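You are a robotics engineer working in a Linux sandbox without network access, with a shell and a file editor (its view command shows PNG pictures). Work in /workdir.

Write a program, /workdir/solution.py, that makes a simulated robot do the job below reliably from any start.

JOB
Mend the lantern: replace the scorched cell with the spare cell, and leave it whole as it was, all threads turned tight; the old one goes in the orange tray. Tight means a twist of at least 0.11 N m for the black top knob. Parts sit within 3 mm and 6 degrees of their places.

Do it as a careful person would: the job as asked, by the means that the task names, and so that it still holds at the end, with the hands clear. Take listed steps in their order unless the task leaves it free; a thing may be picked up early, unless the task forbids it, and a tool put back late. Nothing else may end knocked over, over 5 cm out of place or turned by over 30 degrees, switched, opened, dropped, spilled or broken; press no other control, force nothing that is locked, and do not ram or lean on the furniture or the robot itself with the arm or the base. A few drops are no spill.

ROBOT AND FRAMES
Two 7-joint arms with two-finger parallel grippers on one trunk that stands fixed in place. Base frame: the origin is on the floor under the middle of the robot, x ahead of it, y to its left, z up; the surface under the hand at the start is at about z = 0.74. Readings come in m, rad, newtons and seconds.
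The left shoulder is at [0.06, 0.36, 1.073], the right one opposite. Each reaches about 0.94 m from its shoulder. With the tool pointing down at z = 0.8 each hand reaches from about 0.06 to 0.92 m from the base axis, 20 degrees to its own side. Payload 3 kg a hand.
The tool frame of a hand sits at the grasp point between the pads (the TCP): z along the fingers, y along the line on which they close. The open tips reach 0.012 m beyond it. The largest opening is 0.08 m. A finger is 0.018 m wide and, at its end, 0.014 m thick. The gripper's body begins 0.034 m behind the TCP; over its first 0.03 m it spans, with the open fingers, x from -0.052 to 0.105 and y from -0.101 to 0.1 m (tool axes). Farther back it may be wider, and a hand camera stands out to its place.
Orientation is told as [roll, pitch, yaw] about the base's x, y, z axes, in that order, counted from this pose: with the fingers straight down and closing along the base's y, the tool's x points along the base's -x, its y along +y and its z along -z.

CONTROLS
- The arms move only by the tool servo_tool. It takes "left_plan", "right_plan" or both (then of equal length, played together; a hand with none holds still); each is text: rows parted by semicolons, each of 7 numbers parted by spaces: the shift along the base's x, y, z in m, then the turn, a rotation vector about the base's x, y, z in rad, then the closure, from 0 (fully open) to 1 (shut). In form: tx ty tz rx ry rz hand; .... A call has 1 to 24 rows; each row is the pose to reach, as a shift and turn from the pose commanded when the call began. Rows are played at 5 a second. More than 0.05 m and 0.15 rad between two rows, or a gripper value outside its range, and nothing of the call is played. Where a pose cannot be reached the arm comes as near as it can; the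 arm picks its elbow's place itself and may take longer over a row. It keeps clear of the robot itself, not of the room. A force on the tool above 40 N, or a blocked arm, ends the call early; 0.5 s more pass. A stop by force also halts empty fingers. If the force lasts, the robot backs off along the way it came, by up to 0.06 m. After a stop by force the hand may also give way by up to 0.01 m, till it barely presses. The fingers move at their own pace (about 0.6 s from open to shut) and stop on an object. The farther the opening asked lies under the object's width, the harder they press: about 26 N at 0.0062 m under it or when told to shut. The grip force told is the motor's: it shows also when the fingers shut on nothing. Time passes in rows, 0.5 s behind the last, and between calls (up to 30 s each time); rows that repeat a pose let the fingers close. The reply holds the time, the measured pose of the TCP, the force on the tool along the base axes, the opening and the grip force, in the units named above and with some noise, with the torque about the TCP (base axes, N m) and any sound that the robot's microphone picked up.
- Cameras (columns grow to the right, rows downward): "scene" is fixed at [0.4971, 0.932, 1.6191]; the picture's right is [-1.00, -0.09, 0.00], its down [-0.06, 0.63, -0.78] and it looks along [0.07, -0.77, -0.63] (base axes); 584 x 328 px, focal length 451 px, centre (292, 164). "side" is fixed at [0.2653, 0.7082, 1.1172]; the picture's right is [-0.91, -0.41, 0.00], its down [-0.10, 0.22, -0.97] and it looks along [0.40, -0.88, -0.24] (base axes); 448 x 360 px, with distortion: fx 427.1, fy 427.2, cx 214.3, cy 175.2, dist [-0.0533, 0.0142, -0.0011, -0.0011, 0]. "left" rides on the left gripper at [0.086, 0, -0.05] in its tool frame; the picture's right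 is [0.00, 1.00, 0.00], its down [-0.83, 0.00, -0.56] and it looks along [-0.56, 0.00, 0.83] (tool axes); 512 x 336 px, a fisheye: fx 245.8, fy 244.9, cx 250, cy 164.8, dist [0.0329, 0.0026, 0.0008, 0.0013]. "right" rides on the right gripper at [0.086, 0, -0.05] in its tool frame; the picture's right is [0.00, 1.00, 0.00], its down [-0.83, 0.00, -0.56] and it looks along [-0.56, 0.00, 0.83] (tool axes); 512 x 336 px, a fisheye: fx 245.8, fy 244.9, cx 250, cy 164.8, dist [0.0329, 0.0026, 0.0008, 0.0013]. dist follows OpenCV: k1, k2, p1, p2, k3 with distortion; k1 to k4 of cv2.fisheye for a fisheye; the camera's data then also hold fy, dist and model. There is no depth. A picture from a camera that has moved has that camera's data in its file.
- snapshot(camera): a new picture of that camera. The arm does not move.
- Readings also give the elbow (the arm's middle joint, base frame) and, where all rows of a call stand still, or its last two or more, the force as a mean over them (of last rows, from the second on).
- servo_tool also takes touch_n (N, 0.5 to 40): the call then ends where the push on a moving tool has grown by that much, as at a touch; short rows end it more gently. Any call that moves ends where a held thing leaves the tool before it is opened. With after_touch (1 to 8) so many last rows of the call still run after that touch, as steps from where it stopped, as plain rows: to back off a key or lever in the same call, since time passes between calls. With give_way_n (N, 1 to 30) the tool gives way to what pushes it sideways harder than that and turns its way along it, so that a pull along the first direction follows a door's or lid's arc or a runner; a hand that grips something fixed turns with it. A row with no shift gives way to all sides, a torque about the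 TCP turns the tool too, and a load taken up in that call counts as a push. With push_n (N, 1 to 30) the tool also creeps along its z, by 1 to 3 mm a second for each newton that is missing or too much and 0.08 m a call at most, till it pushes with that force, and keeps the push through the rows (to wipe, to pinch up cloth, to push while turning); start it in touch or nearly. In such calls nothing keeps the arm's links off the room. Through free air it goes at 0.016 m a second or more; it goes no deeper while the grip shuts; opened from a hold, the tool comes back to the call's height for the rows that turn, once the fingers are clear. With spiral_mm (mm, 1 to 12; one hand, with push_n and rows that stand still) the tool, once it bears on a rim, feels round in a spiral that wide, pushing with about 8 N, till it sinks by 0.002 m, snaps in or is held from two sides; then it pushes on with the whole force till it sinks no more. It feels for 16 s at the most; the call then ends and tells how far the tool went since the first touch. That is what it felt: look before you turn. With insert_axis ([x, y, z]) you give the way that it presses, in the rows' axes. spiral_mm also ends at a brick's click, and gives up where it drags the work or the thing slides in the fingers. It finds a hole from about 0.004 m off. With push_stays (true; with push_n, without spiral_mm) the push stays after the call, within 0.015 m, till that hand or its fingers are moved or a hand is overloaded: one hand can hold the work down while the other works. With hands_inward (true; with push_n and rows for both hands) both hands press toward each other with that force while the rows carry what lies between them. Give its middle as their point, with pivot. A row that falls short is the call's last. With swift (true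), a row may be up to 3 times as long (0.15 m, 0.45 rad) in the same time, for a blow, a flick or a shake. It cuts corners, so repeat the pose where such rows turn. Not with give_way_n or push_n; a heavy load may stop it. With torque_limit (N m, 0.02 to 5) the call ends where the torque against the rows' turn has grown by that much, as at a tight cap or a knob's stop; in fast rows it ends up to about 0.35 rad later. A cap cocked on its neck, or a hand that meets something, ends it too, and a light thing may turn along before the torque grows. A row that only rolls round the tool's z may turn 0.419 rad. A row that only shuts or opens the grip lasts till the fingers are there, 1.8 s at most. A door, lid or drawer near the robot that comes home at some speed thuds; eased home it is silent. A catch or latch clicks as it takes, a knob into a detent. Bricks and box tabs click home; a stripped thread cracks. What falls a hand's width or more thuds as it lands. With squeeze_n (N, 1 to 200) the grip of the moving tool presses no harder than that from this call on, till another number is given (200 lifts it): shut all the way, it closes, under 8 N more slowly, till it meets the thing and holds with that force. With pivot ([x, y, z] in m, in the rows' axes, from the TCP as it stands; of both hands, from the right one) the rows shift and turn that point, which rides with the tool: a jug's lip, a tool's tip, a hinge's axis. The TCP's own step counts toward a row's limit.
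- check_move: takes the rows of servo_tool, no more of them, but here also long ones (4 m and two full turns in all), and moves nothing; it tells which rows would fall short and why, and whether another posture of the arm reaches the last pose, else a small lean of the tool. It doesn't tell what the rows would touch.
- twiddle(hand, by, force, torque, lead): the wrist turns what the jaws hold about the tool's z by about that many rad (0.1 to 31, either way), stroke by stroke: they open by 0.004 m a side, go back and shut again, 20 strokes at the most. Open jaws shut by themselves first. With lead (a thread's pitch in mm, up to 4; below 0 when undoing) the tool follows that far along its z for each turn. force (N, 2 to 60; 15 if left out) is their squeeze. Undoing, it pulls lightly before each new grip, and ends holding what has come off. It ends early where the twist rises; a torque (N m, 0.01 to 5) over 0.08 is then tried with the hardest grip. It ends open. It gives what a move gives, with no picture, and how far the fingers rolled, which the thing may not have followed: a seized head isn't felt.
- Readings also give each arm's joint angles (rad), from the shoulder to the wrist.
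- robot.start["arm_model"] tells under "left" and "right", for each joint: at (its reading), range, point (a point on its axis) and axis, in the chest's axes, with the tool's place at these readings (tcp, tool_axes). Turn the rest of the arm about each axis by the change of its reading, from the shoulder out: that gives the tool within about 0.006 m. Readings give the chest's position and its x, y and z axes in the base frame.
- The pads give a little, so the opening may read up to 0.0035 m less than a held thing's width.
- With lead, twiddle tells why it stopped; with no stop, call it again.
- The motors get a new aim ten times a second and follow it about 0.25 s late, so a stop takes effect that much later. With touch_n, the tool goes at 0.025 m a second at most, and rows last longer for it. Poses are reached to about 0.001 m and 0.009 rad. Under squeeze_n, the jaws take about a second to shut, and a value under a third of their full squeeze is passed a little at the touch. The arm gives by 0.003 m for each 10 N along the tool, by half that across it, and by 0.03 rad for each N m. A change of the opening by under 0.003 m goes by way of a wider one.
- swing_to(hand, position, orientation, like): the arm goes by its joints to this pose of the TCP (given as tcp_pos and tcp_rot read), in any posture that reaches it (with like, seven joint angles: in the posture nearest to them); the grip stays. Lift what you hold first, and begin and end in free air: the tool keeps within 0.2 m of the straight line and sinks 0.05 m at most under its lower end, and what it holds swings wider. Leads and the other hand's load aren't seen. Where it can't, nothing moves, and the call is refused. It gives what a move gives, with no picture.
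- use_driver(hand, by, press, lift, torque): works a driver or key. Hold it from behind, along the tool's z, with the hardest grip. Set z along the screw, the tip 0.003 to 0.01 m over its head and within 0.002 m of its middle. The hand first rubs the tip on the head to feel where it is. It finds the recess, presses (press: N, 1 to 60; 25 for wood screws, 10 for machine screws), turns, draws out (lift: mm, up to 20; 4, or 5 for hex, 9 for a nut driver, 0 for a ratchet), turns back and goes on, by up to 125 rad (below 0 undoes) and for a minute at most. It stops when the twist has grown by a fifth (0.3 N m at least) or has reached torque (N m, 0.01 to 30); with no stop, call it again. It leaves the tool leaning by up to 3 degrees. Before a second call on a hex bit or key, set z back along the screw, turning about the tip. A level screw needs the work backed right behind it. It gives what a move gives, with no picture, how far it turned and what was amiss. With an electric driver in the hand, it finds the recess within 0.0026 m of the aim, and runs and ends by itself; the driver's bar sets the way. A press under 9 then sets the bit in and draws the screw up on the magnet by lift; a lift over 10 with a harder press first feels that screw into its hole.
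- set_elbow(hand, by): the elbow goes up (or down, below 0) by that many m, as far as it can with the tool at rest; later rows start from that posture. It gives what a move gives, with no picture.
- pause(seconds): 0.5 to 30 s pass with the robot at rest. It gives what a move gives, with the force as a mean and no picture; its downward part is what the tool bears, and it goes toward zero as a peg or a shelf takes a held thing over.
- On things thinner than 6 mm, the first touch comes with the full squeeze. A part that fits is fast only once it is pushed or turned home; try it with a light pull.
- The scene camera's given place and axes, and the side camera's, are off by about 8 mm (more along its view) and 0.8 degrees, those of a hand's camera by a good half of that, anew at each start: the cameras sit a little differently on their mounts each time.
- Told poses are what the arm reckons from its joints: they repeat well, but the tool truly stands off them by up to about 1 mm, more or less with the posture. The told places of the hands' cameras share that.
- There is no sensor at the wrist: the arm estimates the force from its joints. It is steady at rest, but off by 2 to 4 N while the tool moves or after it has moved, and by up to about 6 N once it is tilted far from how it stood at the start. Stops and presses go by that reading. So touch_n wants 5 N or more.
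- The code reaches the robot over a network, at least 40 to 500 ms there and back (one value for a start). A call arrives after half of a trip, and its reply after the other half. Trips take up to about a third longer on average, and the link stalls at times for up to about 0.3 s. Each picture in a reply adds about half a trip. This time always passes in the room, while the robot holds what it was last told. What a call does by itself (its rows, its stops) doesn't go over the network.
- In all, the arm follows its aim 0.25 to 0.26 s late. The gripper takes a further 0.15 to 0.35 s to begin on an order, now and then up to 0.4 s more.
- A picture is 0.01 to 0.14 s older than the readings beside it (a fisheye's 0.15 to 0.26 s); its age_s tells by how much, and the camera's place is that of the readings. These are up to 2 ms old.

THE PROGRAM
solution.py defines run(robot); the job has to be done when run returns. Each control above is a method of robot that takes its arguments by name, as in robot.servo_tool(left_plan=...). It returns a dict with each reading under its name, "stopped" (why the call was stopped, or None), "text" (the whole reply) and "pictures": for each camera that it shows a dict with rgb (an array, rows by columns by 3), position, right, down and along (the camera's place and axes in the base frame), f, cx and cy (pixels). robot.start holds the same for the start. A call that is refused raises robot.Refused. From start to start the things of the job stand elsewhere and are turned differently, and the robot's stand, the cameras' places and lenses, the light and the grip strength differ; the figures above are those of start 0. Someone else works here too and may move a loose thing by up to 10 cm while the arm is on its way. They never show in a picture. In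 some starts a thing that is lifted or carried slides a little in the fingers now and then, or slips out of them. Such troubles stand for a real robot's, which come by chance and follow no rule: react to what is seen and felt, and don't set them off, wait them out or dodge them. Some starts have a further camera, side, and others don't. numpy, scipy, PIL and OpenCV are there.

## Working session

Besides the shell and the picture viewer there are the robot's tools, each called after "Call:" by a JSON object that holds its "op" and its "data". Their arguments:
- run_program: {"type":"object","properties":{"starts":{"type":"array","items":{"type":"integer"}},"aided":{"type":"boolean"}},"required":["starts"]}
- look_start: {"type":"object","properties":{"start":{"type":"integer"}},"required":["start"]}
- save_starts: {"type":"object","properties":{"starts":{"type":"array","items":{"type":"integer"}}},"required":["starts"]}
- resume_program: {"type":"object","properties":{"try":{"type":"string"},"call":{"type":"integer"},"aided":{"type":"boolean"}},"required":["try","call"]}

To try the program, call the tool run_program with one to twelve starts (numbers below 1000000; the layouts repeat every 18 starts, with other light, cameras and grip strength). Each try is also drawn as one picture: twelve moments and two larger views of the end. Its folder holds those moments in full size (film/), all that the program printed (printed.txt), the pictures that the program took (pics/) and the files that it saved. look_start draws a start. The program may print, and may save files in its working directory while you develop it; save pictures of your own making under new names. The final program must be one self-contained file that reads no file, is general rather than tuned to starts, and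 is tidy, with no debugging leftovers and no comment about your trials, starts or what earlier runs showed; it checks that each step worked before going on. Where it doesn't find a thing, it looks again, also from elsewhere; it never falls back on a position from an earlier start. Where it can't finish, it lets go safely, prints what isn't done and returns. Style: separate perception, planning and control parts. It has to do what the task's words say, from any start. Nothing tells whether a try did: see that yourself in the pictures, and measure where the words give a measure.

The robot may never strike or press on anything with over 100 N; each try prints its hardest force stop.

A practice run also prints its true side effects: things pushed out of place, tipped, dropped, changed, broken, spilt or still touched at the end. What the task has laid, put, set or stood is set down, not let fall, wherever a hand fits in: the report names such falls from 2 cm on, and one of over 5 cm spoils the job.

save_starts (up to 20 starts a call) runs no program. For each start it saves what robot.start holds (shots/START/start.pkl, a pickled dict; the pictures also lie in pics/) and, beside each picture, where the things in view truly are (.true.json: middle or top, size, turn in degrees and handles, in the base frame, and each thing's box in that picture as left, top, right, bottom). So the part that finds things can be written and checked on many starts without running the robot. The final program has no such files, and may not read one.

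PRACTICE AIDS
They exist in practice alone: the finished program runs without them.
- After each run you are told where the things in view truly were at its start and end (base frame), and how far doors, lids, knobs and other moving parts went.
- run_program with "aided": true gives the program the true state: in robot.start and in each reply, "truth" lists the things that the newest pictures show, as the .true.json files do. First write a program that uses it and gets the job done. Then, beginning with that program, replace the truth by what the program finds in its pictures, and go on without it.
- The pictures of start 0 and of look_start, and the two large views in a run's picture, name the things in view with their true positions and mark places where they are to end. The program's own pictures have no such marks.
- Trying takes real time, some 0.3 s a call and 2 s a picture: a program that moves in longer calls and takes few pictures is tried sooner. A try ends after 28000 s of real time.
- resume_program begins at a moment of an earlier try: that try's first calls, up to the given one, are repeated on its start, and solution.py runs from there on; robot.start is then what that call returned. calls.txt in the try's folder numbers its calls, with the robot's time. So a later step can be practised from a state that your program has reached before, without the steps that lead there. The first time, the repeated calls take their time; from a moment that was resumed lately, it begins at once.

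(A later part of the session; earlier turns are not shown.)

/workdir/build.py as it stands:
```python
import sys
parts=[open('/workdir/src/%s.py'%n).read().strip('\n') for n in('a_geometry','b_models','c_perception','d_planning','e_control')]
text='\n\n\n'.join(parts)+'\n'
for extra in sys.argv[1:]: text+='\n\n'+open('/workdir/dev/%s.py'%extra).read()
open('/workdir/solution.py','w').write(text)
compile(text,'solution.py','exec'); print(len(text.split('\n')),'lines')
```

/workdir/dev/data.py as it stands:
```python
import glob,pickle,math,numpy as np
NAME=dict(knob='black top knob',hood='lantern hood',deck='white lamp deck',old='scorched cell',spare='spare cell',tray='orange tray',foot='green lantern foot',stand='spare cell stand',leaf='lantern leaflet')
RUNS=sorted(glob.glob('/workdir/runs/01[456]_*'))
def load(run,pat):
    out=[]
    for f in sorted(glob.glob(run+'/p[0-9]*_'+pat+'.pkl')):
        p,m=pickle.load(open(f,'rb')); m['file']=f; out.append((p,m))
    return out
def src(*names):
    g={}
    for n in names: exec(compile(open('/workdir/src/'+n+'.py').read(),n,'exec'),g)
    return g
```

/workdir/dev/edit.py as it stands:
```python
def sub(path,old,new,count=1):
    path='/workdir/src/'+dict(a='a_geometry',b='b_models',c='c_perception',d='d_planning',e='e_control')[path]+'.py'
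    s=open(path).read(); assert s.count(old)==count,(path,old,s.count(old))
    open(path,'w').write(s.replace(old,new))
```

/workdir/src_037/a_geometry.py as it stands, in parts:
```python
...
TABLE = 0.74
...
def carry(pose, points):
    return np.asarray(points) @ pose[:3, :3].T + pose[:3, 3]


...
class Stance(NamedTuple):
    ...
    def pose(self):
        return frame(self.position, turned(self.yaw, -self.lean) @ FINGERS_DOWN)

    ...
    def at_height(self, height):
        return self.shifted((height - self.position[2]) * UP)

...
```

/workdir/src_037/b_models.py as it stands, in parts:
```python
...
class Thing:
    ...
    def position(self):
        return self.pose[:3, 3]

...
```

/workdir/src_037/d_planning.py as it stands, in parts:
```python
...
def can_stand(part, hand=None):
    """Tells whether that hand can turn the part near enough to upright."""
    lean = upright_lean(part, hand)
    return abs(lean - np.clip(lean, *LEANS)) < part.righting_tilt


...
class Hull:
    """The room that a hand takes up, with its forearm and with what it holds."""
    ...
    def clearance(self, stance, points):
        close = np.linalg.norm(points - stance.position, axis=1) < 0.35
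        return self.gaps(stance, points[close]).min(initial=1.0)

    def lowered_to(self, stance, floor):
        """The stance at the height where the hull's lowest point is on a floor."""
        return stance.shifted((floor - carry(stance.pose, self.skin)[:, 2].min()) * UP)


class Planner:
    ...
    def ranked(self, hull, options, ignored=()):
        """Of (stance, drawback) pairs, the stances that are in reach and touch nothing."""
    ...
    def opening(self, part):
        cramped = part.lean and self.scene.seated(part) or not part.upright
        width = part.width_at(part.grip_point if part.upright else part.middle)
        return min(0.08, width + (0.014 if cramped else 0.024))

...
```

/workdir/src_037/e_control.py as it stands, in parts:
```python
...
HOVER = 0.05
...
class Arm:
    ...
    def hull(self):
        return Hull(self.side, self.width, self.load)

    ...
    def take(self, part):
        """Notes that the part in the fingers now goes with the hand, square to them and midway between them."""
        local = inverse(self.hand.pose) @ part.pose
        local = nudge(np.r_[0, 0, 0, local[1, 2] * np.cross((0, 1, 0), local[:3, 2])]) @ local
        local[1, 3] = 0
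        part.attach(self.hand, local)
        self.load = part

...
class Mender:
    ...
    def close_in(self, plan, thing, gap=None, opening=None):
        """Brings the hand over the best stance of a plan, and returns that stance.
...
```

```bash
cd /workdir; for f in runs/0[23]*/printed.txt; do if grep -q "slipped" $f; then echo "$(dirname $f | cut -d/ -f2): $(grep -v '^$' $f | cut -c1-70 | uniq -c | tr -s ' ' | tr '\n' '|')"; fi; done; ls runs | wc -l; cat dev/drop.py dev/drop2.py dev/t15.py
```

```text
021_start12:  1 t328 Trouble: the scorched cell has slipped out of the fingers.| 1 t738 The knob is tight: it took about 0.21 N m.| 1 t765 The lantern is mended.|
021_start16:  1 t360 Trouble: the spare cell has slipped out of the fingers.| 1 t684 The knob is tight: it took about 0.38 N m.| 1 t712 The lantern is mended.|
021_start7:  1 t284 Trouble: the hood has slipped out of the fingers.| 1 t542 Trouble: the hood has slipped out of the fingers.| 1 t837 The knob is tight: it took about 0.30 N m.| 1 t891 The lantern is mended.|
022_start0:  1 t240 Trouble: the hood has slipped out of the fingers.| 1 t355 Trouble: the scorched cell has slipped out of the fingers.| 1 t591 Trouble: the knob has slipped out of the fingers.| 1 t657 Trouble: the fingers have missed the knob.| 1 t724 Trouble: the fingers have missed the knob.| 1 t735 Trouble: no hand can get at the knob.| 1 t736 Trouble: no hand can get at the knob.| 1 t738 Trouble: no hand can get at the knob.| 1 t740 Trouble: no hand can get at the knob.| 1 t742 Trouble: no hand can get at the knob.| 1 t747 Not done: screw the knob tight; leave the lantern as it stood; ch|
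022_start1:  1 t293 Trouble: the hood has slipped out of the fingers.| 1 t345 Trouble: no hand can get at the scorched cell.| 1 t348 Trouble: no hand can get at the scorched cell.| 1 t350 Trouble: no hand can get at the scorched cell.| 1 t353 Trouble: no hand can get at the scorched cell.| 1 t356 Trouble: no hand can get at the scorched cell.| 1 t358 Trouble: no hand can get at the scorched cell.| 1 t361 Trouble: no hand can get at the scorched cell.| 1 t364 Trouble: no hand can get at the scorched cell.| 1 t371 Not done: lay the scorched cell in the tray; put the spare cell i|
022_start10:  1 t293 Trouble: the hood has slipped out of the fingers.| 1 t376 Trouble: the scorched cell has slipped out of the fingers.| 1 t587 Trouble: the hood has slipped out of the fingers.| 1 t973 The knob is tight: it took about 0.17 N m.| 1 t1014 The lantern is mended.|
022_start12:  1 t294 Trouble: the lamp deck has slipped out of the fingers.| 1 t475 Trouble: the hood has slipped out of the fingers.| 1 t560 Trouble: the hood has slipped out of the fingers.| 1 t647 Trouble: the knob has slipped out of the fingers.| 1 t854 The knob is tight: it took about 0.15 N m.| 1 t883 The lantern is mended.|
022_start14:  1 t259 Trouble: the hood has slipped out of the fingers.| 1 t436 Trouble: the spare cell has slipped out of the fingers.| 1 t916 The knob is tight: it took about 0.18 N m.| 1 t949 The lantern is mended.|
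022_start15:  1 t214 Trouble: the knob has slipped out of the fingers.| 1 t378 Trouble: the spare cell has slipped out of the fingers.| 1 t497 Trouble: the hood has slipped out of the fingers.| 1 t602 Trouble: no hand can get at the knob.| 1 t604 Trouble: no hand can get at the knob.| 1 t605 Trouble: no hand can get at the knob.| 1 t607 Trouble: no hand can get at the knob.| 1 t609 Trouble: no hand can get at the knob.| 1 t611 Trouble: no hand can get at the knob.| 1 t613 Trouble: no hand can get at the knob.| 1 t615 Trouble: no hand can get at the knob.| 1 t620 Not done: screw the knob tight; leave the lantern as it stood; ch|
022_start2:  1 t249 Trouble: the hood has slipped out of the fingers.| 1 t281 Trouble: the lamp deck has slipped out of the fingers.| 1 t490 Trouble: the lamp deck has slipped out of the fingers.| 1 t797 The knob is tight: it took about 0.27 N m.| 1 t835 The lantern is mended.|
022_start4:  1 t274 Trouble: the hood has slipped out of the fingers.| 1 t308 Trouble: the lamp deck has slipped out of the fingers.| 1 t444 Trouble: the spare cell has slipped out of the fingers.| 1 t635 Trouble: stopped in row 2 (right hand): the arm was blocked (fore| 1 t657 Trouble: the fingers have met something over the hood.| 1 t682 Trouble: stopped in row 2 (right hand): the arm was blocked (fore| 1 t683 Trouble: stopped in row 2 (right hand): the arm was blocked; the | 1 t710 Trouble: stopped in row 2 (right hand): the arm was blocked; the | 1 t712 Trouble: stopped in row 2 (right hand): the arm was blocked; the | 1 t717 Trouble: the hood has slipped out of the fingers.| 1 t727 Trouble: no hand can get at the hood.| 1 t732 Not done: put the hood back; screw the knob tight; leave the lant|
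022_start5:  1 t252 Trouble: the hood has slipped out of the fingers.| 1 t330 Trouble: the right arm has fallen short.| 1 t334 Trouble: the scorched cell has slipped out of the fingers.| 1 t369 Trouble: the right arm has no way there.| 1 t584 Trouble: the hood has slipped out of the fingers.| 1 t592 Trouble: no hand can get at the hood.| 1 t594 Trouble: no hand can get at the hood.| 1 t596 Trouble: no hand can get at the hood.| 1 t598 Trouble: no hand can get at the hood.| 1 t600 Trouble: no hand can get at the hood.| 1 t602 Trouble: no hand can get at the hood.| 1 t604 Trouble: no hand can get at the hood.| 1 t610 Not done: put the hood back; screw the knob tight; leave the lant|
022_start7:  1 t549 Trouble: the lamp deck has slipped out of the fingers.| 1 t598 Trouble: something is in the way of the lamp deck.| 1 t758 Trouble: the hood has slipped out of the fingers.| 1 t799 Trouble: the hood has slipped out of the fingers.| 1 t887 Trouble: the fingers have met something over the hood.| 1 t934 Trouble: the right arm has fallen short.| 1 t1056 Trouble: the knob has slipped out of the fingers.| 1 t1065 Trouble: no hand can get at the knob.| 1 t1068 Trouble: no hand can get at the knob.| 1 t1070 Trouble: no hand can get at the knob.| 1 t1073 Trouble: no hand can get at the knob.| 1 t1075 Trouble: no hand can get at the knob.| 1 t1078 Trouble: no hand can get at the knob.| 1 t1081 Trouble: no hand can get at the knob.| 1 t1088 Not done: screw the knob tight; leave the lantern as it stood; c|
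022_start8:  1 t414 Trouble: the spare cell has slipped out of the fingers.| 1 t421 Trouble: no hand can get at the spare cell.| 1 t424 Trouble: no hand can get at the spare cell.| 1 t426 Trouble: no hand can get at the spare cell.| 1 t428 Trouble: no hand can get at the spare cell.| 1 t431 Trouble: no hand can get at the spare cell.| 1 t434 Trouble: no hand can get at the spare cell.| 1 t436 Trouble: no hand can get at the spare cell.| 1 t442 Not done: put the spare cell in; put the lamp deck back; put the |
022_start9:  1 t319 Trouble: the scorched cell has slipped out of the fingers.| 1 t359 Trouble: the spare cell has slipped out of the fingers.| 1 t725 The knob is tight: it took about 0.12 N m.| 1 t751 The lantern is mended.|
024_start24:  1 t414 Trouble: the scorched cell has slipped out of the fingers.| 1 t422 Trouble: no hand can get at the scorched cell.| 1 t425 Trouble: no hand can get at the scorched cell.| 1 t428 Trouble: no hand can get at the scorched cell.| 1 t430 Trouble: no hand can get at the scorched cell.| 1 t433 Trouble: no hand can get at the scorched cell.| 1 t436 Trouble: no hand can get at the scorched cell.| 1 t438 Trouble: no hand can get at the scorched cell.| 1 t446 Not done: lay the scorched cell in the tray; put the spare cell i|
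024_start6:  1 t380 Trouble: the scorched cell has slipped out of the fingers.| 1 t811 The knob is tight: it took about 0.28 N m.| 1 t855 The lantern is mended.|
026_start0:  1 t232 Trouble: the hood has slipped out of the fingers.| 1 t429 Trouble: the scorched cell has slipped out of the fingers.| 1 t513 Trouble: the scorched cell has slipped out of the fingers.| 1 t594 Trouble: the scorched cell has slipped out of the fingers.| 1 t723 Trouble: the spare cell has slipped out of the fingers.| 1 t863 The lantern is mended.|
026_start1:  1 t278 Trouble: the hood has slipped out of the fingers.| 1 t467 Trouble: the scorched cell has slipped out of the fingers.| 1 t566 Trouble: the scorched cell has slipped out of the fingers.| 1 t669 Trouble: the scorched cell has slipped out of the fingers.| 1 t813 Trouble: the spare cell has slipped out of the fingers.| 1 t977 The lantern is mended.|
026_start10:  1 t298 Trouble: the hood has slipped out of the fingers.| 1 t630 Trouble: the scorched cell has slipped out of the fingers.| 1 t816 Trouble: the spare cell has slipped out of the fingers.| 1 t984 The lantern is mended.|
026_start12:  1 t246 Trouble: the hood has slipped out of the fingers.| 1 t378 Trouble: the scorched cell has slipped out of the fingers.| 1 t472 Trouble: the scorched cell has slipped out of the fingers.| 1 t618 Trouble: the spare cell has slipped out of the fingers.| 1 t883 Trouble: the spare cell is hard to get hold of.| 1 t1069 Trouble: the spare cell has slipped out of the fingers.| 1 t1291 Trouble: the spare cell is hard to get hold of.| 1 t1488 Trouble: the spare cell is hard to get hold of.| 1 t1684 Trouble: the spare cell is hard to get hold of.| 1 t1870 Trouble: the spare cell is hard to get hold of.| 1 t1940 Trouble: the spare cell has slipped out of the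 fingers.| 1 t1949 Not done: put the spare cell in.|
026_start14:  1 t266 Trouble: the hood has slipped out of the fingers.| 1 t380 Trouble: the right arm has no way there.| 1 t420 Trouble: the right arm has fallen short.| 1 t425 Trouble: the right arm has fallen short.| 1 t470 Trouble: the right arm has fallen short.| 1 t474 Trouble: the right arm has fallen short.| 1 t526 Trouble: the scorched cell has slipped out of the fingers.| 1 t676 Trouble: the spare cell has slipped out of the fingers.| 1 t789 The lantern is mended.|
026_start15:  1 t249 Trouble: the hood has slipped out of the fingers.| 1 t370 Trouble: the scorched cell has slipped out of the fingers.| 1 t464 Trouble: the scorched cell has slipped out of the fingers.| 1 t561 Trouble: the scorched cell has slipped out of the fingers.| 1 t706 Trouble: the spare cell has slipped out of the fingers.| 1 t810 The lantern is mended.|
026_start16:  1 t233 Trouble: the hood has slipped out of the fingers.| 1 t388 Trouble: the scorched cell has slipped out of the fingers.| 1 t476 Trouble: the scorched cell has slipped out of the fingers.| 1 t564 Trouble: the scorched cell has slipped out of the fingers.| 1 t696 Trouble: the spare cell has slipped out of the fingers.| 1 t746 The lantern is mended.|
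026_start17:  1 t236 Trouble: the hood has slipped out of the fingers.| 1 t417 Trouble: the scorched cell has slipped out of the fingers.| 1 t509 Trouble: the scorched cell has slipped out of the fingers.| 1 t591 Trouble: the scorched cell has slipped out of the fingers.| 1 t736 Trouble: the spare cell has slipped out of the fingers.| 1 t884 The lantern is mended.|
026_start3:  1 t255 Trouble: the hood has slipped out of the fingers.| 1 t484 Trouble: the scorched cell has slipped out of the fingers.| 1 t570 Trouble: the left arm has no way there.| 1 t632 Trouble: the scorched cell has slipped out of the fingers.| 1 t716 Trouble: the scorched cell has slipped out of the fingers.| 1 t861 Trouble: the spare cell has slipped out of the fingers.| 1 t1134 Trouble: the spare cell is hard to get hold of.| 1 t1335 Trouble: the spare cell is hard to get hold of.| 1 t1540 Trouble: the spare cell is hard to get hold of.| 1 t1738 Trouble: the spare cell is hard to get hold of.| 1 t1952 Trouble: the spare cell is hard to get hold of.| 1 t2157 Trouble: the spare cell is hard to get hold of.| 1 t2364 Trouble: the spare cell is hard to get hold of.| 1 t2371 Not done: put the spare cell in.|
026_start5:  1 t258 Trouble: the hood has slipped out of the fingers.| 1 t392 Trouble: the scorched cell has slipped out of the fingers.| 1 t482 Trouble: the right arm has no way there.| 1 t546 Trouble: the scorched cell has slipped out of the fingers.| 1 t637 Trouble: the right arm has no way there.| 1 t683 Trouble: the scorched cell has slipped out of the fingers.| 1 t753 Trouble: the scorched cell has slipped out of the fingers.| 1 t902 Trouble: the spare cell has slipped out of the fingers.| 1 t1029 Trouble: the spare cell has slipped out of the fingers.| 1 t1100 The lantern is mended.|
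026_start7:  1 t283 Trouble: the hood has slipped out of the fingers.| 1 t495 Trouble: the scorched cell has slipped out of the fingers.| 1 t601 Trouble: the scorched cell has slipped out of the fingers.| 1 t695 Trouble: the right arm has no way there.| 1 t751 Trouble: the scorched cell has slipped out of the fingers.| 1 t830 Trouble: the scorched cell has slipped out of the fingers.| 1 t974 Trouble: the spare cell has slipped out of the fingers.| 1 t1039 Trouble: the spare cell has slipped out of the fingers.| 1 t1163 The lantern is mended.|
026_start8:  1 t276 Trouble: the hood has slipped out of the fingers.| 1 t510 Trouble: the scorched cell has slipped out of the fingers.| 1 t662 Trouble: the spare cell has slipped out of the fingers.| 1 t773 The lantern is mended.|
028_start11:  1 t322 Trouble: the hood has slipped out of the fingers.| 1 t550 Trouble: the scorched cell has slipped out of the fingers.| 1 t684 Trouble: the spare cell has slipped out of the fingers.| 1 t756 Trouble: the spare cell has slipped out of the fingers.| 1 t964 The lantern is mended.|
028_start12:  1 t266 Trouble: the hood has slipped out of the fingers.| 1 t361 Trouble: the scorched cell has slipped out of the fingers.| 1 t471 Trouble: the spare cell has slipped out of the fingers.| 1 t566 Trouble: the spare cell has slipped out of the fingers.| 1 t680 The lantern is mended.|
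028_start13:  1 t288 Trouble: the hood has slipped out of the fingers.| 1 t486 Trouble: the scorched cell has slipped out of the fingers.| 1 t550 Trouble: the scorched cell has slipped out of the fingers.| 1 t682 Trouble: the spare cell has slipped out of the fingers.| 1 t807 Trouble: the spare cell has slipped out of the fingers.| 1 t893 The lantern is mended.|
028_start14:  1 t264 Trouble: the hood has slipped out of the fingers.| 1 t409 Trouble: the scorched cell has slipped out of the fingers.| 1 t464 Trouble: the right arm has no way there.| 1 t575 Trouble: the spare cell has slipped out of the fingers.| 1 t680 Trouble: the spare cell has slipped out of the fingers.| 1 t799 The lantern is mended.|
028_start15:  1 t254 Trouble: the hood has slipped out of the fingers.| 1 t344 Trouble: the scorched cell has slipped out of the fingers.| 1 t446 Trouble: the spare cell has slipped out of the fingers.| 1 t560 Trouble: the spare cell has slipped out of the fingers.| 1 t732 The lantern is mended.|
028_start16:  1 t243 Trouble: the hood has slipped out of the fingers.| 1 t389 Trouble: the scorched cell has slipped out of the fingers.| 1 t493 Trouble: the spare cell has slipped out of the fingers.| 1 t584 Trouble: the spare cell has slipped out of the fingers.| 1 t642 Trouble: the spare cell has slipped out of the fingers.| 1 t730 Trouble: the spare cell has slipped out of the fingers.| 1 t798 The lantern is mended.|
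028_start19:  1 t259 Trouble: the hood has slipped out of the fingers.| 1 t359 Trouble: the scorched cell has slipped out of the fingers.| 1 t524 Trouble: the spare cell has slipped out of the fingers.| 1 t618 Trouble: the spare cell has slipped out of the fingers.| 1 t738 The lantern is mended.|
028_start2:  1 t236 Trouble: the hood has slipped out of the fingers.| 1 t423 Trouble: the scorched cell has slipped out of the fingers.| 1 t523 Trouble: the spare cell has slipped out of the fingers.| 1 t626 Trouble: the spare cell has slipped out of the fingers.| 1 t794 The lantern is mended.|
028_start3:  1 t262 Trouble: the hood has slipped out of the fingers.| 1 t448 Trouble: the scorched cell has slipped out of the fingers.| 1 t566 Trouble: the spare cell has slipped out of the fingers.| 1 t586 The lantern is mended.|
028_start4:  1 t262 Trouble: the hood has slipped out of the fingers.| 1 t454 Trouble: the scorched cell has slipped out of the fingers.| 1 t500 Trouble: the scorched cell has slipped out of the fingers.| 1 t658 Trouble: the spare cell has slipped out of the fingers.| 1 t710 Trouble: the spare cell has slipped out of the fingers.| 1 t815 Trouble: the spare cell has slipped out of the fingers.| 1 t962 The lantern is mended.|
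028_start6:  1 t263 Trouble: the hood has slipped out of the fingers.| 1 t446 Trouble: the scorched cell has slipped out of the fingers.| 1 t556 Trouble: the right arm has fallen short.| 7 t556 Trouble: the right arm has no way there.| 1 t636 Not done: put the spare cell in.|
028_start9:  1 t234 Trouble: the hood has slipped out of the fingers.| 1 t368 Trouble: the scorched cell has slipped out of the fingers.| 1 t475 Trouble: the spare cell has slipped out of the fingers.| 1 t586 Trouble: the spare cell has slipped out of the fingers.| 1 t654 The lantern is mended.|
032_start101:  1 Trouble: the lamp deck has slipped out of the fingers.| 1 Trouble: no hand can get at the spare cell.| 1 The knob is tight: it took about 0.22 N m.| 1 The lantern is mended.|
032_start102:  1 Trouble: the knob has slipped out of the fingers.| 1 Trouble: the spare cell has slipped out of the fingers.| 1 The knob is tight: it took about 0.26 N m.| 1 The lantern is mended.|
032_start104:  1 Trouble: the hood has slipped out of the fingers.| 1 Trouble: the lamp deck has slipped out of the fingers.| 1 Trouble: the knob has slipped out of the fingers.| 1 The knob is tight: it took about 0.15 N m.| 1 The lantern is mended.|
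032_start110:  1 Trouble: the hood has slipped out of the fingers.| 1 The knob is tight: it took about 0.22 N m.| 1 The lantern is mended.|
033_start104:  1 t480 Trouble: the hood has slipped out of the fingers.| 1 t526 Trouble: the hood has slipped out of the fingers.| 1 t903 The knob is tight: it took about 0.24 N m.| 1 t959 The lantern is mended.|
033_start114:  1 t260 Trouble: the hood has slipped out of the fingers.| 1 t530 Trouble: the right arm has no way there.| 1 t580 Trouble: the right arm has no way there.| 1 t626 Trouble: the right arm has no way there.| 1 t669 Trouble: the right arm has no way there.| 1 t713 Trouble: the right arm has no way there.| 1 t758 Trouble: the right arm has no way there.| 1 t801 Trouble: the right arm has no way there.| 1 t846 Trouble: the right arm has no way there.| 1 t870 Not done: put the spare cell in; put the lamp deck back; put the |
033_start115:  1 t610 Trouble: the hood has slipped out of the fingers.| 1 t1026 The knob is tight: it took about 0.27 N m.| 1 t1119 The lantern is mended.|
033_start137:  1 t706 Trouble: the hood has slipped out of the fingers.| 1 t1101 The knob is tight: it took about 0.24 N m.| 1 t1180 The lantern is mended.|
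034_start168:  1 t374 Trouble: the scorched cell has slipped out of the fingers.| 1 t857 The knob is tight: it took about 0.30 N m.| 1 t920 The lantern is mended.|
035_start205:  1 Trouble: the lamp deck has slipped out of the fingers.| 1 The knob is tight: it took about 0.16 N m.| 1 The lantern is mended.|
037_start222:  1 Trouble: the lamp deck has slipped out of the fingers.| 7 Trouble: the fingers have met something over the lamp deck.| 1 Not done: put the lamp deck back; put the hood back; screw the knob ti|
172
# ---------------- forced drops (development only) ----------------
_R={}
_init3=Mender.__init__
def _init4(self,robot):
    _init3(self,robot)
    rng=np.random.default_rng(int(abs(robot.start['left_tcp_pos'][0]*1e4+robot.start['right_tcp_pos'][1]*1e7)))
    carries=[('knob',1),('knob',2),('hood',1),('hood',2),('lamp deck',1),('lamp deck',2),('scorched cell',1),('spare cell',1),('spare cell',1)]
    _R['todo']={carries[i]:(rng.uniform(.15,.95),rng.choice([0,0,.6,-.6])) for i in rng.choice(len(carries),3,replace=False)}
    _R['count']={}; log('DROPPLAN',_R['todo'])
Mender.__init__=_init4
_follow=Arm.follow
_fly=Arm.fly
def _follow2(self,path,stride=0.03):
    if self.load and np.linalg.norm((path[-1].position-self.stance.position)[:2])>.07:
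        name=self.load.name; n=_R['count'][name]=_R['count'].get(name,0)+1
        if (name,n) in _R['todo']:
            share,tilt=_R['todo'].pop((name,n))
            steps=self.steps_along(path,stride); k=max(1,int(share*len(steps)))
            _follow(self,steps[:k],stride)
            foot=_D['m'].scene.foot
            if np.linalg.norm((self.stance.position-foot.position)[:2])<.09: tilt=0
            if tilt: _follow(self,[self.stance.shifted(.02*UP)._replace(lean=np.clip(self.stance.lean+tilt,-.7,.7))],stride)
            log('DROP',name,n,_fmt(self.stance),'tilt',tilt)
            rest=self.rows_through((steps[k:]+steps[-1:]*4)[:4]) if not tilt else [np.zeros(6)]*4
            self.closure=max(0,1-(self.width+.012)/.08)
            self.read(self.send(self.robot.servo_tool,[np.zeros(6)]+rest))
            self.closure=1
            self.read(self.send(self.robot.servo_tool,[np.zeros(6)]))
            self.play([np.zeros(6)])
    return _fly(self,path)
Arm.fly=_follow2
# ---------------- forced drops near the lantern (development only) ----------------
_R={}
_init3=Mender.__init__
def _init4(self,robot):
    _init3(self,robot)
    _R['rng']=np.random.default_rng(int(abs(robot.start['left_tcp_pos'][0]*1e4+robot.start['right_tcp_pos'][1]*1e7))+_SEED)
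    _R['left']=dict(_DROPS)
Mender.__init__=_init4
_SEED=1
_DROPS={'hood':1,'scorched cell':1,'spare cell':2}
def _let_go(arm,rest):
    log('DROP',arm.load.name,_fmt(arm.stance))
    arm.closure=max(0,1-(arm.width+.008)/.08)
    arm.read(arm.send(arm.robot.servo_tool,rest))
    arm.closure=1
    arm.read(arm.send(arm.robot.servo_tool,[np.zeros(6)]))
    _R['dropped']=arm.load
    arm.play([np.zeros(6)])
_pick=Mender.pick
def _pick2(self,part):
    rng=_R['rng']; arm=self.arm; foot=self.scene.foot
    r=_pick(self,part)
    if _R['left'].get(part.name,0) and abs(upright_lean(part)-part.lean)<.1:
        _R['left'][part.name]-=1
        lean=upright_lean(part)
        if part.lean:
            yaw=self.planner.slot_yaw(part.seat); out=rng.choice([rng.uniform(.003,.012),rng.uniform(.012,.04)])
            base=carry(foot.pose,part.seat)+(part.entry+.006)*UP-out*heading(yaw)
        else:
            yaw=arm.stance.yaw; base=carry(foot.pose,part.seat)+(part.entry+.012)*UP+rng.uniform(.004,.09)*heading(rng.uniform(1.2,5.1))
        st=Stance(base,yaw,lean); st=unwound(arm.side,st.shifted(-st.pose[:3,:3]@part.local[:3,3]))
        if slack(arm.side,st)<0: return r
        far=st.shifted(-.03*heading(yaw)) if part.lean else st
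        if arm.hull.clearance(far,self.planner.obstacles([foot]))<.005: return r
        self.travel(far,CARRY); arm.follow([far,st])
        _let_go(arm,[np.zeros(6)]*2+[[*(-.012*k*heading(yaw)+.004*k*UP),0,0,0] for k in(1,2,3)] if part.lean else [np.zeros(6)]*3)
    return r
Mender.pick=_pick2
_search=Mender.search
def _search2(self,thing):
    if _R.pop('dropped',None) is thing:
        near=self.arm.stance.position; first=_D['n']+1; back=self.arm.stance
        for v in self.views_from(self.planner.lookouts(self.arm.side,near)): self.scene.refresh(v)
        a=_D['truth'][_NAME[[k for k in _NAME if getattr(self.scene,k) is thing][0]]]
        log('DATA',thing.name,first,_D['n'],a['centre'],a.get('tilt'),'r %.3f'%np.linalg.norm(np.array(a['centre'][:2])-self.scene.foot.position[:2]))
        self.travel(back)
    return _search(self,thing)
_steps=Mender.steps
Mender.steps=lambda self:_steps(self)[:7]
# Monte Carlo: can a dropped part be taken?
from scene import *
import time,copy,collections
def hold(S,part,st):
    h=Thing('hand',[]); h.put(st.pose); part.put(part.pose,h); return h
def park(P,S,part,side):
    g=P.grasps(side,part); h=hold(S,part,g[0]); k=P.parkings(side,part,side); h.put(k[0].pose); part.put(come_to_rest(part))
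def drop(S,P,part,rng,rmin,rmax,lying=True):
    for _ in range(500):
        part.forget(); pts=P.obstacles()
        c=S.foot.position+rng.uniform(rmin,rmax)*heading(rng.uniform(math.pi/2-.4,3*math.pi/2+.4))
        ax=turned(rng.uniform(0,6.3),part.fallen_tilt*lying)
        part.put(resting(part,frame(c-ax[:,2]*part.height/2,ax)))
        own=carry(part.pose,part.skin)
        if part.distance(pts).min()>.001 and S.foot.distance(own).min()>.001: return
def scenarios(n=6):
  done=set(); rng=np.random.default_rng(1)
  for r in RUNS:
    L=int(r.split('start')[1])%18
    if L in done or r not in M6: continue
    done.add(L); mp,S=get_map(r); S.map=mp; P=Planner(S); side=P.lantern_side()
    park(P,S,S.knob,side)
    for k in range(n): drop(S,P,S.hood,rng,.07,.16); yield L,'hood',S,P,S.hood
    S.seat(S.hood); park(P,S,S.hood,side); park(P,S,S.deck,side)
    S.cells=S.cells_in(SLOTS[:2],good_cell_solids); S.old.seat=S.spare.seat=SLOTS[2]
    for k in range(n): drop(S,P,S.old,rng,.045,.14); yield L,'cell',S,P,S.old
if __name__=='__main__':
  C=collections.Counter(); t0=time.time()
  for L,name,S,P,part in scenarios():
    t=P.taker(part,'right'); res=t or ('blocker' if P.blocker(part) else 'NONE')
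    C[name,res]+=1
    if res=='NONE': print(L,name,'r %.3f'%np.linalg.norm((part.middle-S.foot.position)[:2]),part.middle.round(2),'gap %.3f'%S.foot.distance(carry(part.pose,part.skin)).min(),'free of foot',P.taker(part,'right',S.strewn+[S.foot]),flush=True)
  print(C,time.time()-t0)
```

```bash
cd /workdir; sed -n 330,660p src/c_perception.py
```

```text
def follow(view, things, thing):
    """Measures a thing near its last place and at its last height; if it is not there, nothing changes."""
    before = thing.pose
    on_table = resting(thing, before)
    for reach in (0, 24):
        thing.put(on_table if abs(on_table[2, 3] - before[2, 3]) < 0.003 else before)
        if reach:
            slide(view, things, thing, reach)
        fit_resting(view, things, thing)
        if likeness(view, things, thing) > SURE:
            return True
    thing.put(before)
    return False


def visibility(view, things, thing):
    """The share of a thing that is neither hidden nor out of the picture."""
    members = [other for other in things if other.rides_on(thing)]
    pixels = view.project(np.vstack([carry(member.pose, member.skin[::7]) for member in members]))
    own = {solid for member in members for solid in member.solids}
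    solids, colours = view.cast(things, pixels)
    return np.mean([solid in own or colour == OTHER for solid, colour in zip(solids, colours)] & view.contains(pixels))


def blobs(view, things, thing, allowed):
    """Pixel places of the largest patches of a thing's colours that other things do not explain."""
    others = [other for other in things if not other.rides_on(thing)]
    grid = np.stack(np.meshgrid(*(np.arange(0.0, size, 2) for size in view.size)), -1)
    colours = list({solid.colour for solid in thing.solids} - {WHITE})
    explained = view.cast(others, grid.reshape(-1, 2))[1].reshape(grid.shape[:2])
    chosen = ((sample(view.colours[colours].sum(axis=0), grid) > 0.5) & allowed(view.ground(grid, TABLE + 0.02))
              & ~ndimage.binary_dilation(np.isin(explained, colours + [HIDDEN])))
    patches, count = ndimage.label(ndimage.binary_opening(chosen, np.ones((2, 2))))
    ground = (sample(view.colours[BARE], grid) > 0.5) | ~np.isin(explained, (OTHER, HIDDEN))
    ranked = []
    for patch in (patches == index + 1 for index in range(count)):
        around = ndimage.binary_dilation(patch, iterations=4) & ~patch
        if patch.sum() >= 6 and ground[around].mean() > 0.15:
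            ranked.append((-patch.sum(), *grid[patch].mean(axis=0)))
    return [np.array(pixel) for _, *pixel in sorted(ranked)[:5]]


def find(view, things, thing, allowed):
    """Searches a view for a thing that rests on the table; if it is not there, nothing changes.

    The last argument tells for an array of points whether the thing may be there.
    """
    before = thing.parent, thing.local
    thing.put(frame())
    best = SURE, None
    for pixel in blobs(view, things, thing, allowed):
        guesses = []
        for rest in thing.rests:
            axes = turned(*rest)
            middle = view.ground(pixel, TABLE + 0.015)
            thing.put(resting(thing, frame(middle - axes[:, 2] * thing.height / 2, axes)))
            slide(view, things, thing, 10 / np.linalg.norm(middle - view.pose[:3, 3]))
            odds = 1 if thing.upright else 0.85
            guesses.append((odds * slide(view, things, thing, 6), odds, thing.pose))
        for rough, odds, pose in sorted(guesses, key=lambda guess: -guess[0])[:3]:
            if rough > 0.25:
                thing.put(pose)
                fit_resting(view, things, thing)
                if allowed(thing.middle):
                    best = max(best, (odds * likeness(view, things, thing), thing.pose), key=lambda found: found[0])
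    thing.attach(*(before if best[1] is None else (None, best[1])))
    return best[1] is not None


def support(views, things, part):
    """How well the two views that show a part best bear it out, if each may place it a little differently."""
    pose, scores = part.pose, []
    for view in views:
        fit([view], things, part, (0.001, 0.001, 0.001, 0, 0, 0), windows=(4, 2))
        scores.append(likeness(view, things, part))
        part.put(pose, part.parent)
    return sorted(scores)[-2]


def sightings(views, things, part, allowed):
    """Points at which the rays of two views meet that go through patches of a part's colours."""
    sights = [(view, view.rays(pixel)) for view in views for pixel in blobs(view, things, part, allowed)[:3]]
    points = []
    for (view, ray), (other, other_ray) in itertools.combinations(sights, 2):
        eye, other_eye = view.pose[:3, 3], other.pose[:3, 3]
        lengths = np.linalg.lstsq(np.column_stack([ray, -other_ray]), other_eye - eye, rcond=None)[0]
        first, second = eye + lengths[0] * ray, other_eye + lengths[1] * other_ray
        point = (first + second) / 2
        if (view is not other and np.linalg.norm(first - second) < 0.03 and -0.01 < point[2] - TABLE < 0.16
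                and all(np.linalg.norm(point - known) > 0.02 for known in points)):
            points.append(point)
    return points[:4]


def settle_on_table(part):
    """Makes a pose exact that is about one of standing or lying on the table, and tells whether it is."""
    tilt = min((tilt for _, tilt in part.rests), key=lambda rest: abs(rest - math.acos(np.clip(part.axis[2], -1, 1))))
    axes = turned(bearing(part.axis), tilt)
    pose = resting(part, frame(part.middle - axes[:, 2] * part.height / 2, axes))
    ends = np.outer((0, part.height), UP)
    if np.abs(carry(pose, ends) - carry(part.pose, ends)).max() > 0.003:
        return False
    part.put(pose)
    return True


def study(views, things, part, allowed):
    """Searches several views for a part, however it has come to rest; if it is not there, nothing changes."""
    before = part.parent, part.local
    part.put(frame())
    guesses = []
    for point, axes in itertools.product(sightings(views, things, part, allowed), ATTITUDES):
        part.put(frame(point - axes[:, 2] * part.solids[0].high / 2, axes))
        guesses.append((shift_to_match(views, things, part, lattice(0.015, 7, 3)), part.pose))
    best = SURE, None
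    for _, pose in sorted(guesses, key=lambda guess: -guess[0])[:8]:
        part.put(pose)
        shift_to_match(views, things, part, lattice(0.006, 7, 3))
        fit(views, things, part, (0.01, 0.01, 0.01, 0.3, 0.3, 0), pose[:3, :3], windows=(10, 7, 5, 3, 2))
        odds = 1 if settle_on_table(part) else 0.9 * (resting(part, part.pose)[2, 3] < part.position[2] + 0.003)
        best = max(best, (odds * support(views, things, part), part.pose), key=lambda found: found[0])
    part.attach(*(before if best[1] is None else (None, best[1])))
    return best[1] is not None


def fit_held(view, things, part):
    """Measures how a part sits between the fingers; if it cannot be made out, nothing changes."""
    before, across = part.pose, view.hand.pose[:3, 1]
    axes = np.column_stack([np.cross(across, part.axis), across, part.axis])
    spread = 0.0015, 0.0005, 0.005, 0.002, 0.25 * part.height, 0
    for sag in (0, 0.005, 0.01, 0.015):
        part.put(frame(-sag * UP) @ before, part.parent)
        fit([view], things, part, spread, Rotation.from_matrix(axes).as_matrix(), windows=(12, 6, 3, 2))
        if likeness(view, things, part) > SURE:
            return True
    part.put(before, part.parent)
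    return False


class TwistGauge:
    """Judges how tight the knob is, from the twist and from how far the lantern turned along at each notch.

    The twist reading is noisy and has an offset, which the first, freely running notches reveal. A lantern
    that is pressed on the table turns along only at about twice the twist that is asked for.
    """

    def __init__(self):
        self.twists, self.drags = [], []

    def add(self, twist, drag):
        self.twists.append(twist)
        self.drags.append(drag)

    def twist(self, notches=5):
        return np.mean(self.twists[-notches:]) - np.mean(self.twists[:6])

    @property
    def tight(self):
        turns_along = sum(drag > NOTCH / 3 for drag in self.drags[-5:]) >= 3
        keeps_turning = sum(self.drags[-7:]) > 5 * NOTCH
        fingers_slip = self.twist(9) > 1.9 * TIGHT
        return (turns_along and self.twist() > TIGHT) or keeps_turning or fingers_slip


def largest_patch(mask, least_width):
    patches = ndimage.label(ndimage.binary_opening(mask, np.ones((least_width, least_width))))[0]
    return patches == 1 + np.argmax(np.bincount(patches.ravel(), minlength=2)[1:])


class TableMap:
    """Where the table is bare, and how high the things may be that stand on the rest of it."""
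    STEP = 0.01
    CLUTTER_HEIGHT = 0.03
    LEAFLET_SLOPE = 1.7

    def __init__(self, views, things):
        xs, ys = (np.arange(low, high, self.STEP) for low, high in WORK_AREA.T)
        places = np.stack(np.meshgrid(xs, ys, [TABLE], indexing='ij'), -1)[:, :, 0]
        seen, bare, white = np.zeros((3, len(xs), len(ys)), bool)
        for view in views:
            pixels = view.project(places)
            shown = view.cast(things, pixels.reshape(-1, 2))[1].reshape(seen.shape) == OTHER
            seen |= shown
            bare |= shown & (sample(view.colours[BARE], pixels) > 0.5)
            white |= shown & (sample(view.colours[WHITE], pixels) > 0.5)
        for thing in things:
            if thing.known:
                bare |= thing.distance(places) < 0.015
        corners = cv2.convexHull(np.argwhere(largest_patch(bare, 4))[:, ::-1].astype(np.int32))
        top = cv2.fillConvexPoly(np.zeros(seen.shape, np.uint8), corners, 1)
        self.table = ndimage.binary_erosion(top, iterations=3)
        paper = largest_patch(ndimage.binary_closing(white, np.ones((3, 3))) & ~bare & self.table, 3)
        leaflet = np.maximum.accumulate(paper, axis=0) & ~bare
        clutter = ndimage.binary_opening(seen & ~bare & self.table, np.ones((2, 2)))
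        leaflet_depth = self.STEP * leaflet.cumsum(axis=0) * leaflet
        heights = np.maximum(self.CLUTTER_HEIGHT * clutter, self.LEAFLET_SLOPE * leaflet_depth)
        self.points = (places + np.minimum(heights, 0.3)[..., None] * UP)[heights > 0]
        self.table &= ~leaflet
        free = self.table & seen & (heights == 0)
        self.room = self.STEP * ndimage.distance_transform_edt(np.pad(free, 1))[1:-1, 1:-1]

    def read(self, layer, points):
        cells = np.round((points[..., :2] - WORK_AREA[0]) / self.STEP).astype(int)
        inside = ((cells >= 0) & (cells < layer.shape)).all(axis=-1)
        cells = cells * inside[..., None]
        return layer[cells[..., 0], cells[..., 1]] * inside

    def covers(self, points):
        return self.read(self.table, points)

    def room_at(self, points):
        """The distance to the table's edge, or to the nearest thing that has no model."""
        return self.read(self.room, points)


class Scene:
    """What is known of the things on the table."""

    def __init__(self):
        self.foot = Foot()
        self.tray = Thing('tray', tray_solids(), [(yaw, 0) for yaw in np.arange(8) * math.pi / 8])
        self.knob = Part('knob', knob_solids(), 0.124 * UP, ROD_TOP - 0.124, 0.017)
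        self.hood = Part('hood', hood_solids(), FLOOR * UP, ROD_TOP - FLOOR, 0.095)
        self.deck = Part('lamp deck', deck_solids(), 0.079 * UP, ROD_TOP - 0.079, 0.024, fallen_tilt=2.06)
        self.old = Part('scorched cell', scorched_cell_solids(), None, SLEEVE_TOP - FLOOR, 0.051, CELL_LEAN)
        self.spare = Part('spare cell', good_cell_solids(), None, SLEEVE_TOP - FLOOR, 0.051, CELL_LEAN)
        self.parts = [self.knob, self.hood, self.deck, self.old, self.spare]
        self.cells = self.cells_in(SLOTS, unknown_cell_solids)
        self.map = None
        for part in (self.knob, self.hood, self.deck):
            self.seat(part)

    @property
    def things(self):
        return [self.foot, self.tray] + self.parts + self.cells

    @property
    def loose(self):
        """The things whose place on the table is known."""
        return [thing for thing in self.things if thing.known and thing.parent is None]

    @property
    def strewn(self):
        return [thing for thing in self.loose if thing in self.parts]

    def cells_in(self, slots, solids):
        cells = [Thing('cell', solids()) for _ in slots]
        for cell, slot in zip(cells, slots):
            cell.attach(self.foot, frame(slot))
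        return cells

    def seat(self, part, rise=0.0):
        part.attach(self.foot, frame(part.seat + rise * UP))

    def seated(self, part):
        return part.parent is self.foot

    def in_tray(self, part):
        return (np.abs(carry(inverse(self.tray.pose), part.middle)[:2]) < TRAY_SIZE[:2] / 2).all()

    def possible(self, points):
        """At which of these points a thing may be found."""
        if self.map:
            return self.map.covers(points)
        return ((points[..., :2] > WORK_AREA[0]) & (points[..., :2] < WORK_AREA[1])).all(axis=-1)

    def refresh(self, view):
        """Measures the loose things that the view shows well, also where they have been moved."""
        for thing in self.loose:
            was = thing.middle
            if np.linalg.norm(was - view.pose[:3, 3]) < 0.4 and visibility(view, self.things, thing) > 0.6:
                if not follow(view, self.things, thing):
                    find(view, self.things, thing,
                         lambda points: self.possible(points) & (np.linalg.norm(points - was, axis=-1) < 0.15))

    def confirm(self, view, thing):
        """Measures a thing, and tells whether it is about where it was thought to be."""
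        if thing.parent is None:
            return thing.known and follow(view, self.things, thing)
        return follow(view, self.things, thing.parent) and likeness(view, self.things, thing) > SURE

    def spot(self, view, thing):
        """Looks for a thing where it was, and all over the table."""
        return self.confirm(view, thing) or find(view, self.things, thing, self.possible)

    def trace(self, views, part):
        """Looks for a part where it was, in its seat, and anywhere else; two views have to agree."""
        if len(views) < 2:
            return False
        if part.known and support(views, self.things, part) > SURE:
            return True
        if part.seat is not None and self.foot.known:
            before = part.parent, part.local
            for rise in (0, THREAD_LEAD * THREAD_ANGLE)[:1 + (part is self.knob)]:
                self.seat(part, rise)
                if support(views, self.things, part) > SURE:
                    return True
            part.attach(*before)
        return len(views) > 2 and study(views, self.things, part, self.possible)

    def hangs(self, view, lift):
        """Tells whether the view shows the lantern lifted by that much, rather than on the table."""
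        standing, scores = self.foot.pose, []
        for height in (lift, 0):
            self.foot.put(frame(height * UP) @ standing)
            fit([view], self.things, self.foot, (0.001, 0.001, 0, 0, 0, 0.1), windows=(4, 2))
            scores.append(likeness(view, self.things, self.foot))
        self.foot.put(standing)
        return scores[0] > scores[1]

    def identify(self, view):
        """Tells whether the view shows two good cells and a scorched one, and notes which is which."""
        cells = self.cells_in(SLOTS, good_cell_solids)
        things = [self.foot] + cells
        scores = []
        for cell in cells:
            inside, colours, _ = template(view, things, cell)
            if len(inside) < 12:
                return False
            scores.append(agreement(view, inside, colours, inside[:0], np.zeros((1, 2)))[0])
        worst, second, _ = np.argsort(scores)
        if scores[worst] > 0.2 or scores[second] < 0.4:
            return False
        self.old.seat = self.spare.seat = SLOTS[worst]
        self.seat(self.old)
        self.cells = cells[:worst] + cells[worst + 1:]
        return True
```

```bash
cd /workdir/dev; cat edit.py; cat scene.py; cat > e36.py <<'EOF'
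from edit import sub
sub('b', '''    def width_at(self, point):''', '''    @property
    def width(self):
        return 2 * max(solid.radius for solid in self.solids)

    def width_at(self, point):''')
sub('d', '''        width = part.width_at(part.grip_point if part.upright else part.middle)
''', '''        width = part.width_at(part.grip_point) if part.upright else part.width
''')
sub('d', '''            self.pieces.append((load.local, load.solids))
        self.skin = np.vstack([carry(local, solid.skin(0.01 if isinstance(solid, Cylinder) else 1))
                               for local, solids in self.pieces for solid in solids])
''', '''            self.pieces.append((load.local, load.solids))

    @cached_property
    def skin(self):
        return np.vstack([carry(local, solid.skin(0.01 if isinstance(solid, Cylinder) else 1))
                          for local, solids in self.pieces for solid in solids])
''')
sub('d', '''    return min(stances, key=lambda other: np.linalg.norm(other.pose - stance.pose))
''', '''    return min(stances, key=lambda other: np.linalg.norm(other.pose - stance.pose))


def alike(stance, other):
    return np.linalg.norm(stance.position - other.position) < 0.01 and np.linalg.norm(stance.pose - other.pose) < 0.5
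''')
sub('d', '''        self.scene = scene

    def obstacles''', '''        self.scene = scene
        self.tried = []  # grasps since the last one that held; others are preferred to them

    def obstacles''')
sub('d', '''        own = carry(part.pose, part.skin)
        if part is not self.scene.old:
            options = [(stance, drawback + 0.03 * (not can_stand(part, stance.pose))) for stance, drawback in options]
        options = [(stance.at_height(max(stance.position[2], hull.lowered_to(stance, TABLE + 0.002).position[2])),
                    drawback + 0.05 * abs(stance.pose[:3, 1] @ part.axis)) for stance, drawback in options]
        return self.ranked(hull, [option for option in options if hull.clearance(option[0], own) > 0.001],
                           (part.parent or part, *ignored))
''', '''        own, fitting = carry(part.pose, part.skin), []
        for stance, drawback in options:
            stance = stance.at_height(max(stance.position[2], hull.lowered_to(stance, TABLE + 0.002).position[2]))
            closing = Hull(side, part.width_at(stance.position) + 0.012)
            if min(hull.clearance(stance, own), closing.clearance(stance, own)) > 0.001:
                drawback += 0.03 * (part is not self.scene.old and not can_stand(part, stance.pose))
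                drawback += 0.04 * sum(alike(stance, other) for other in self.tried)
                fitting.append((stance, drawback + 0.05 * abs(stance.pose[:3, 1] @ part.axis)))
        return self.ranked(hull, fitting, (part.parent or part, *ignored))
''')
sub('e', '''        grasp = self.close_in(plan, part, HOVER, self.planner.opening(part))
''', '''        grasp = self.close_in(plan, part, HOVER, self.planner.opening(part))
        self.planner.tried.append(grasp)
''')
sub('e', '''            self.arm.take(part)
        if seated:
''', '''            self.arm.take(part)
        self.planner.tried.clear()
        if seated:
''')
EOF
python e36.py; cd ..; python build.py
```

```text
def sub(path,old,new,count=1):
    path='/workdir/src/'+dict(a='a_geometry',b='b_models',c='c_perception',d='d_planning',e='e_control')[path]+'.py'
    s=open(path).read(); assert s.count(old)==count,(path,old,s.count(old))
    open(path,'w').write(s.replace(old,new))
import sys; sys.path.insert(0,'/workdir/dev')
from data import *
import cv2,os
G=src(*[n for n in('a_geometry','b_models','c_perception','d_planning') if os.path.exists('/workdir/src/%s.py'%n)]); globals().update({k:v for k,v in G.items() if not k.startswith('__')})
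def mkview(p,m,mount=np.zeros(6)):
    h=Thing('hand',gripper_solids(m['width'])); h.put(frame(m['pos'],m['axes']))
    return View(p,h,mount)
H=dict(knob=.02,hood=.11,deck=.034,old=.065,spare=.065)
def truth_scene(m,identified=True):
    A=m['all']; S=Scene()
    f=A[NAME['foot']]; y=math.radians(f['yaw']); p=np.array(f['centre'])+.026*heading(y); p[2]=TABLE
    S.foot.put(frame(p,turned(y)))
    if identified:
        S.cells=S.cells_in(SLOTS[:2],good_cell_solids); S.old.seat=S.spare.seat=SLOTS[2]; S.seat(S.old)
    for k in H:
        a=A.get(NAME[k]); t=getattr(S,k)
        if a is None or (k=='old' and not identified): continue
        if a.get('tilt',0)>4: t.forget(); continue
        p=np.array(a['centre'])-H[k]/2*UP
        if t.seat is not None and np.linalg.norm(p-carry(S.foot.pose,t.seat))<.0025: S.seat(t)
        else:
            if abs(p[2]-TABLE)<.0015: p[2]=TABLE
            t.put(frame(p))
    a=A.get(NAME['tray'])
    if a: S.tray.put(frame([*a['centre'][:2],TABLE],turned(math.radians(a['yaw']))))
    return S
COL=np.array([[0,140,0],[255,255,255],[128,128,128],[40,40,40],[160,0,255],[255,0,0],[120,70,60],[255,128,0],[160,150,120],[0,200,255],[0,0,160]],np.uint8)
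def overlay(v,things,scale=2):
    g=np.stack(np.meshgrid((np.arange(512*scale)+.5)/scale-.5,(np.arange(336*scale)+.5)/scale-.5),-1).reshape(-1,2)
    L=v.cast(things,g)[1].reshape(336*scale,512*scale)
    im=cv2.resize((255*np.clip(v.rgb/255,0,1)**.7).astype(np.uint8),None,fx=scale,fy=scale,interpolation=cv2.INTER_CUBIC)
    e=(L!=np.roll(L,1,0))|(L!=np.roll(L,1,1)); im[e]=[255,255,0]
    return im
def save(name,ims,cols):
    h,w=ims[0].shape[:2]; M=np.zeros((-(-len(ims)//cols)*h,cols*w,3),np.uint8)
    for k,i in enumerate(ims): M[k//cols*h:k//cols*h+h,k%cols*w:k%cols*w+w]=i
    cv2.imwrite('/workdir/v/'+name,M[...,::-1])
M6=pickle.load(open('/workdir/dev/mounts6.pkl','rb'))
def get_map(r):
    S=truth_scene(load(r,'calib4')[0][1],False)
    return TableMap([mkview(p,m,M6[r]) for p,m in load(r,'survey*')+load(r,'calib*')],S.things),S
def replay(run,n):
    """view and scene as they were when picture n was taken"""
    p,m=pickle.load(open('/workdir/runs/%s/p%03d_v.pkl'%(run,n),'rb'))
    v=mkview(p,m,np.zeros(6) if m['mount'] is None else m['mount']); S=Scene()
    if m['seat'] is not None:
        S.old.seat=S.spare.seat=m['seat']; S.cells=S.cells_in([s for s in SLOTS if np.linalg.norm(s-m['seat'])>.001],good_cell_solids)
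    for k in('foot','tray','knob','hood','deck','old','spare'):
        pose,par=m['state'][k]; t=getattr(S,k)
        if pose is None:
            if not(par=='lantern' and not S.foot.known): t.forget()
        else: t.put(pose,{None:None,'lantern':S.foot,'tray':S.tray,'hand':v.hand}[par])
    return v,S,m
2016 lines
```

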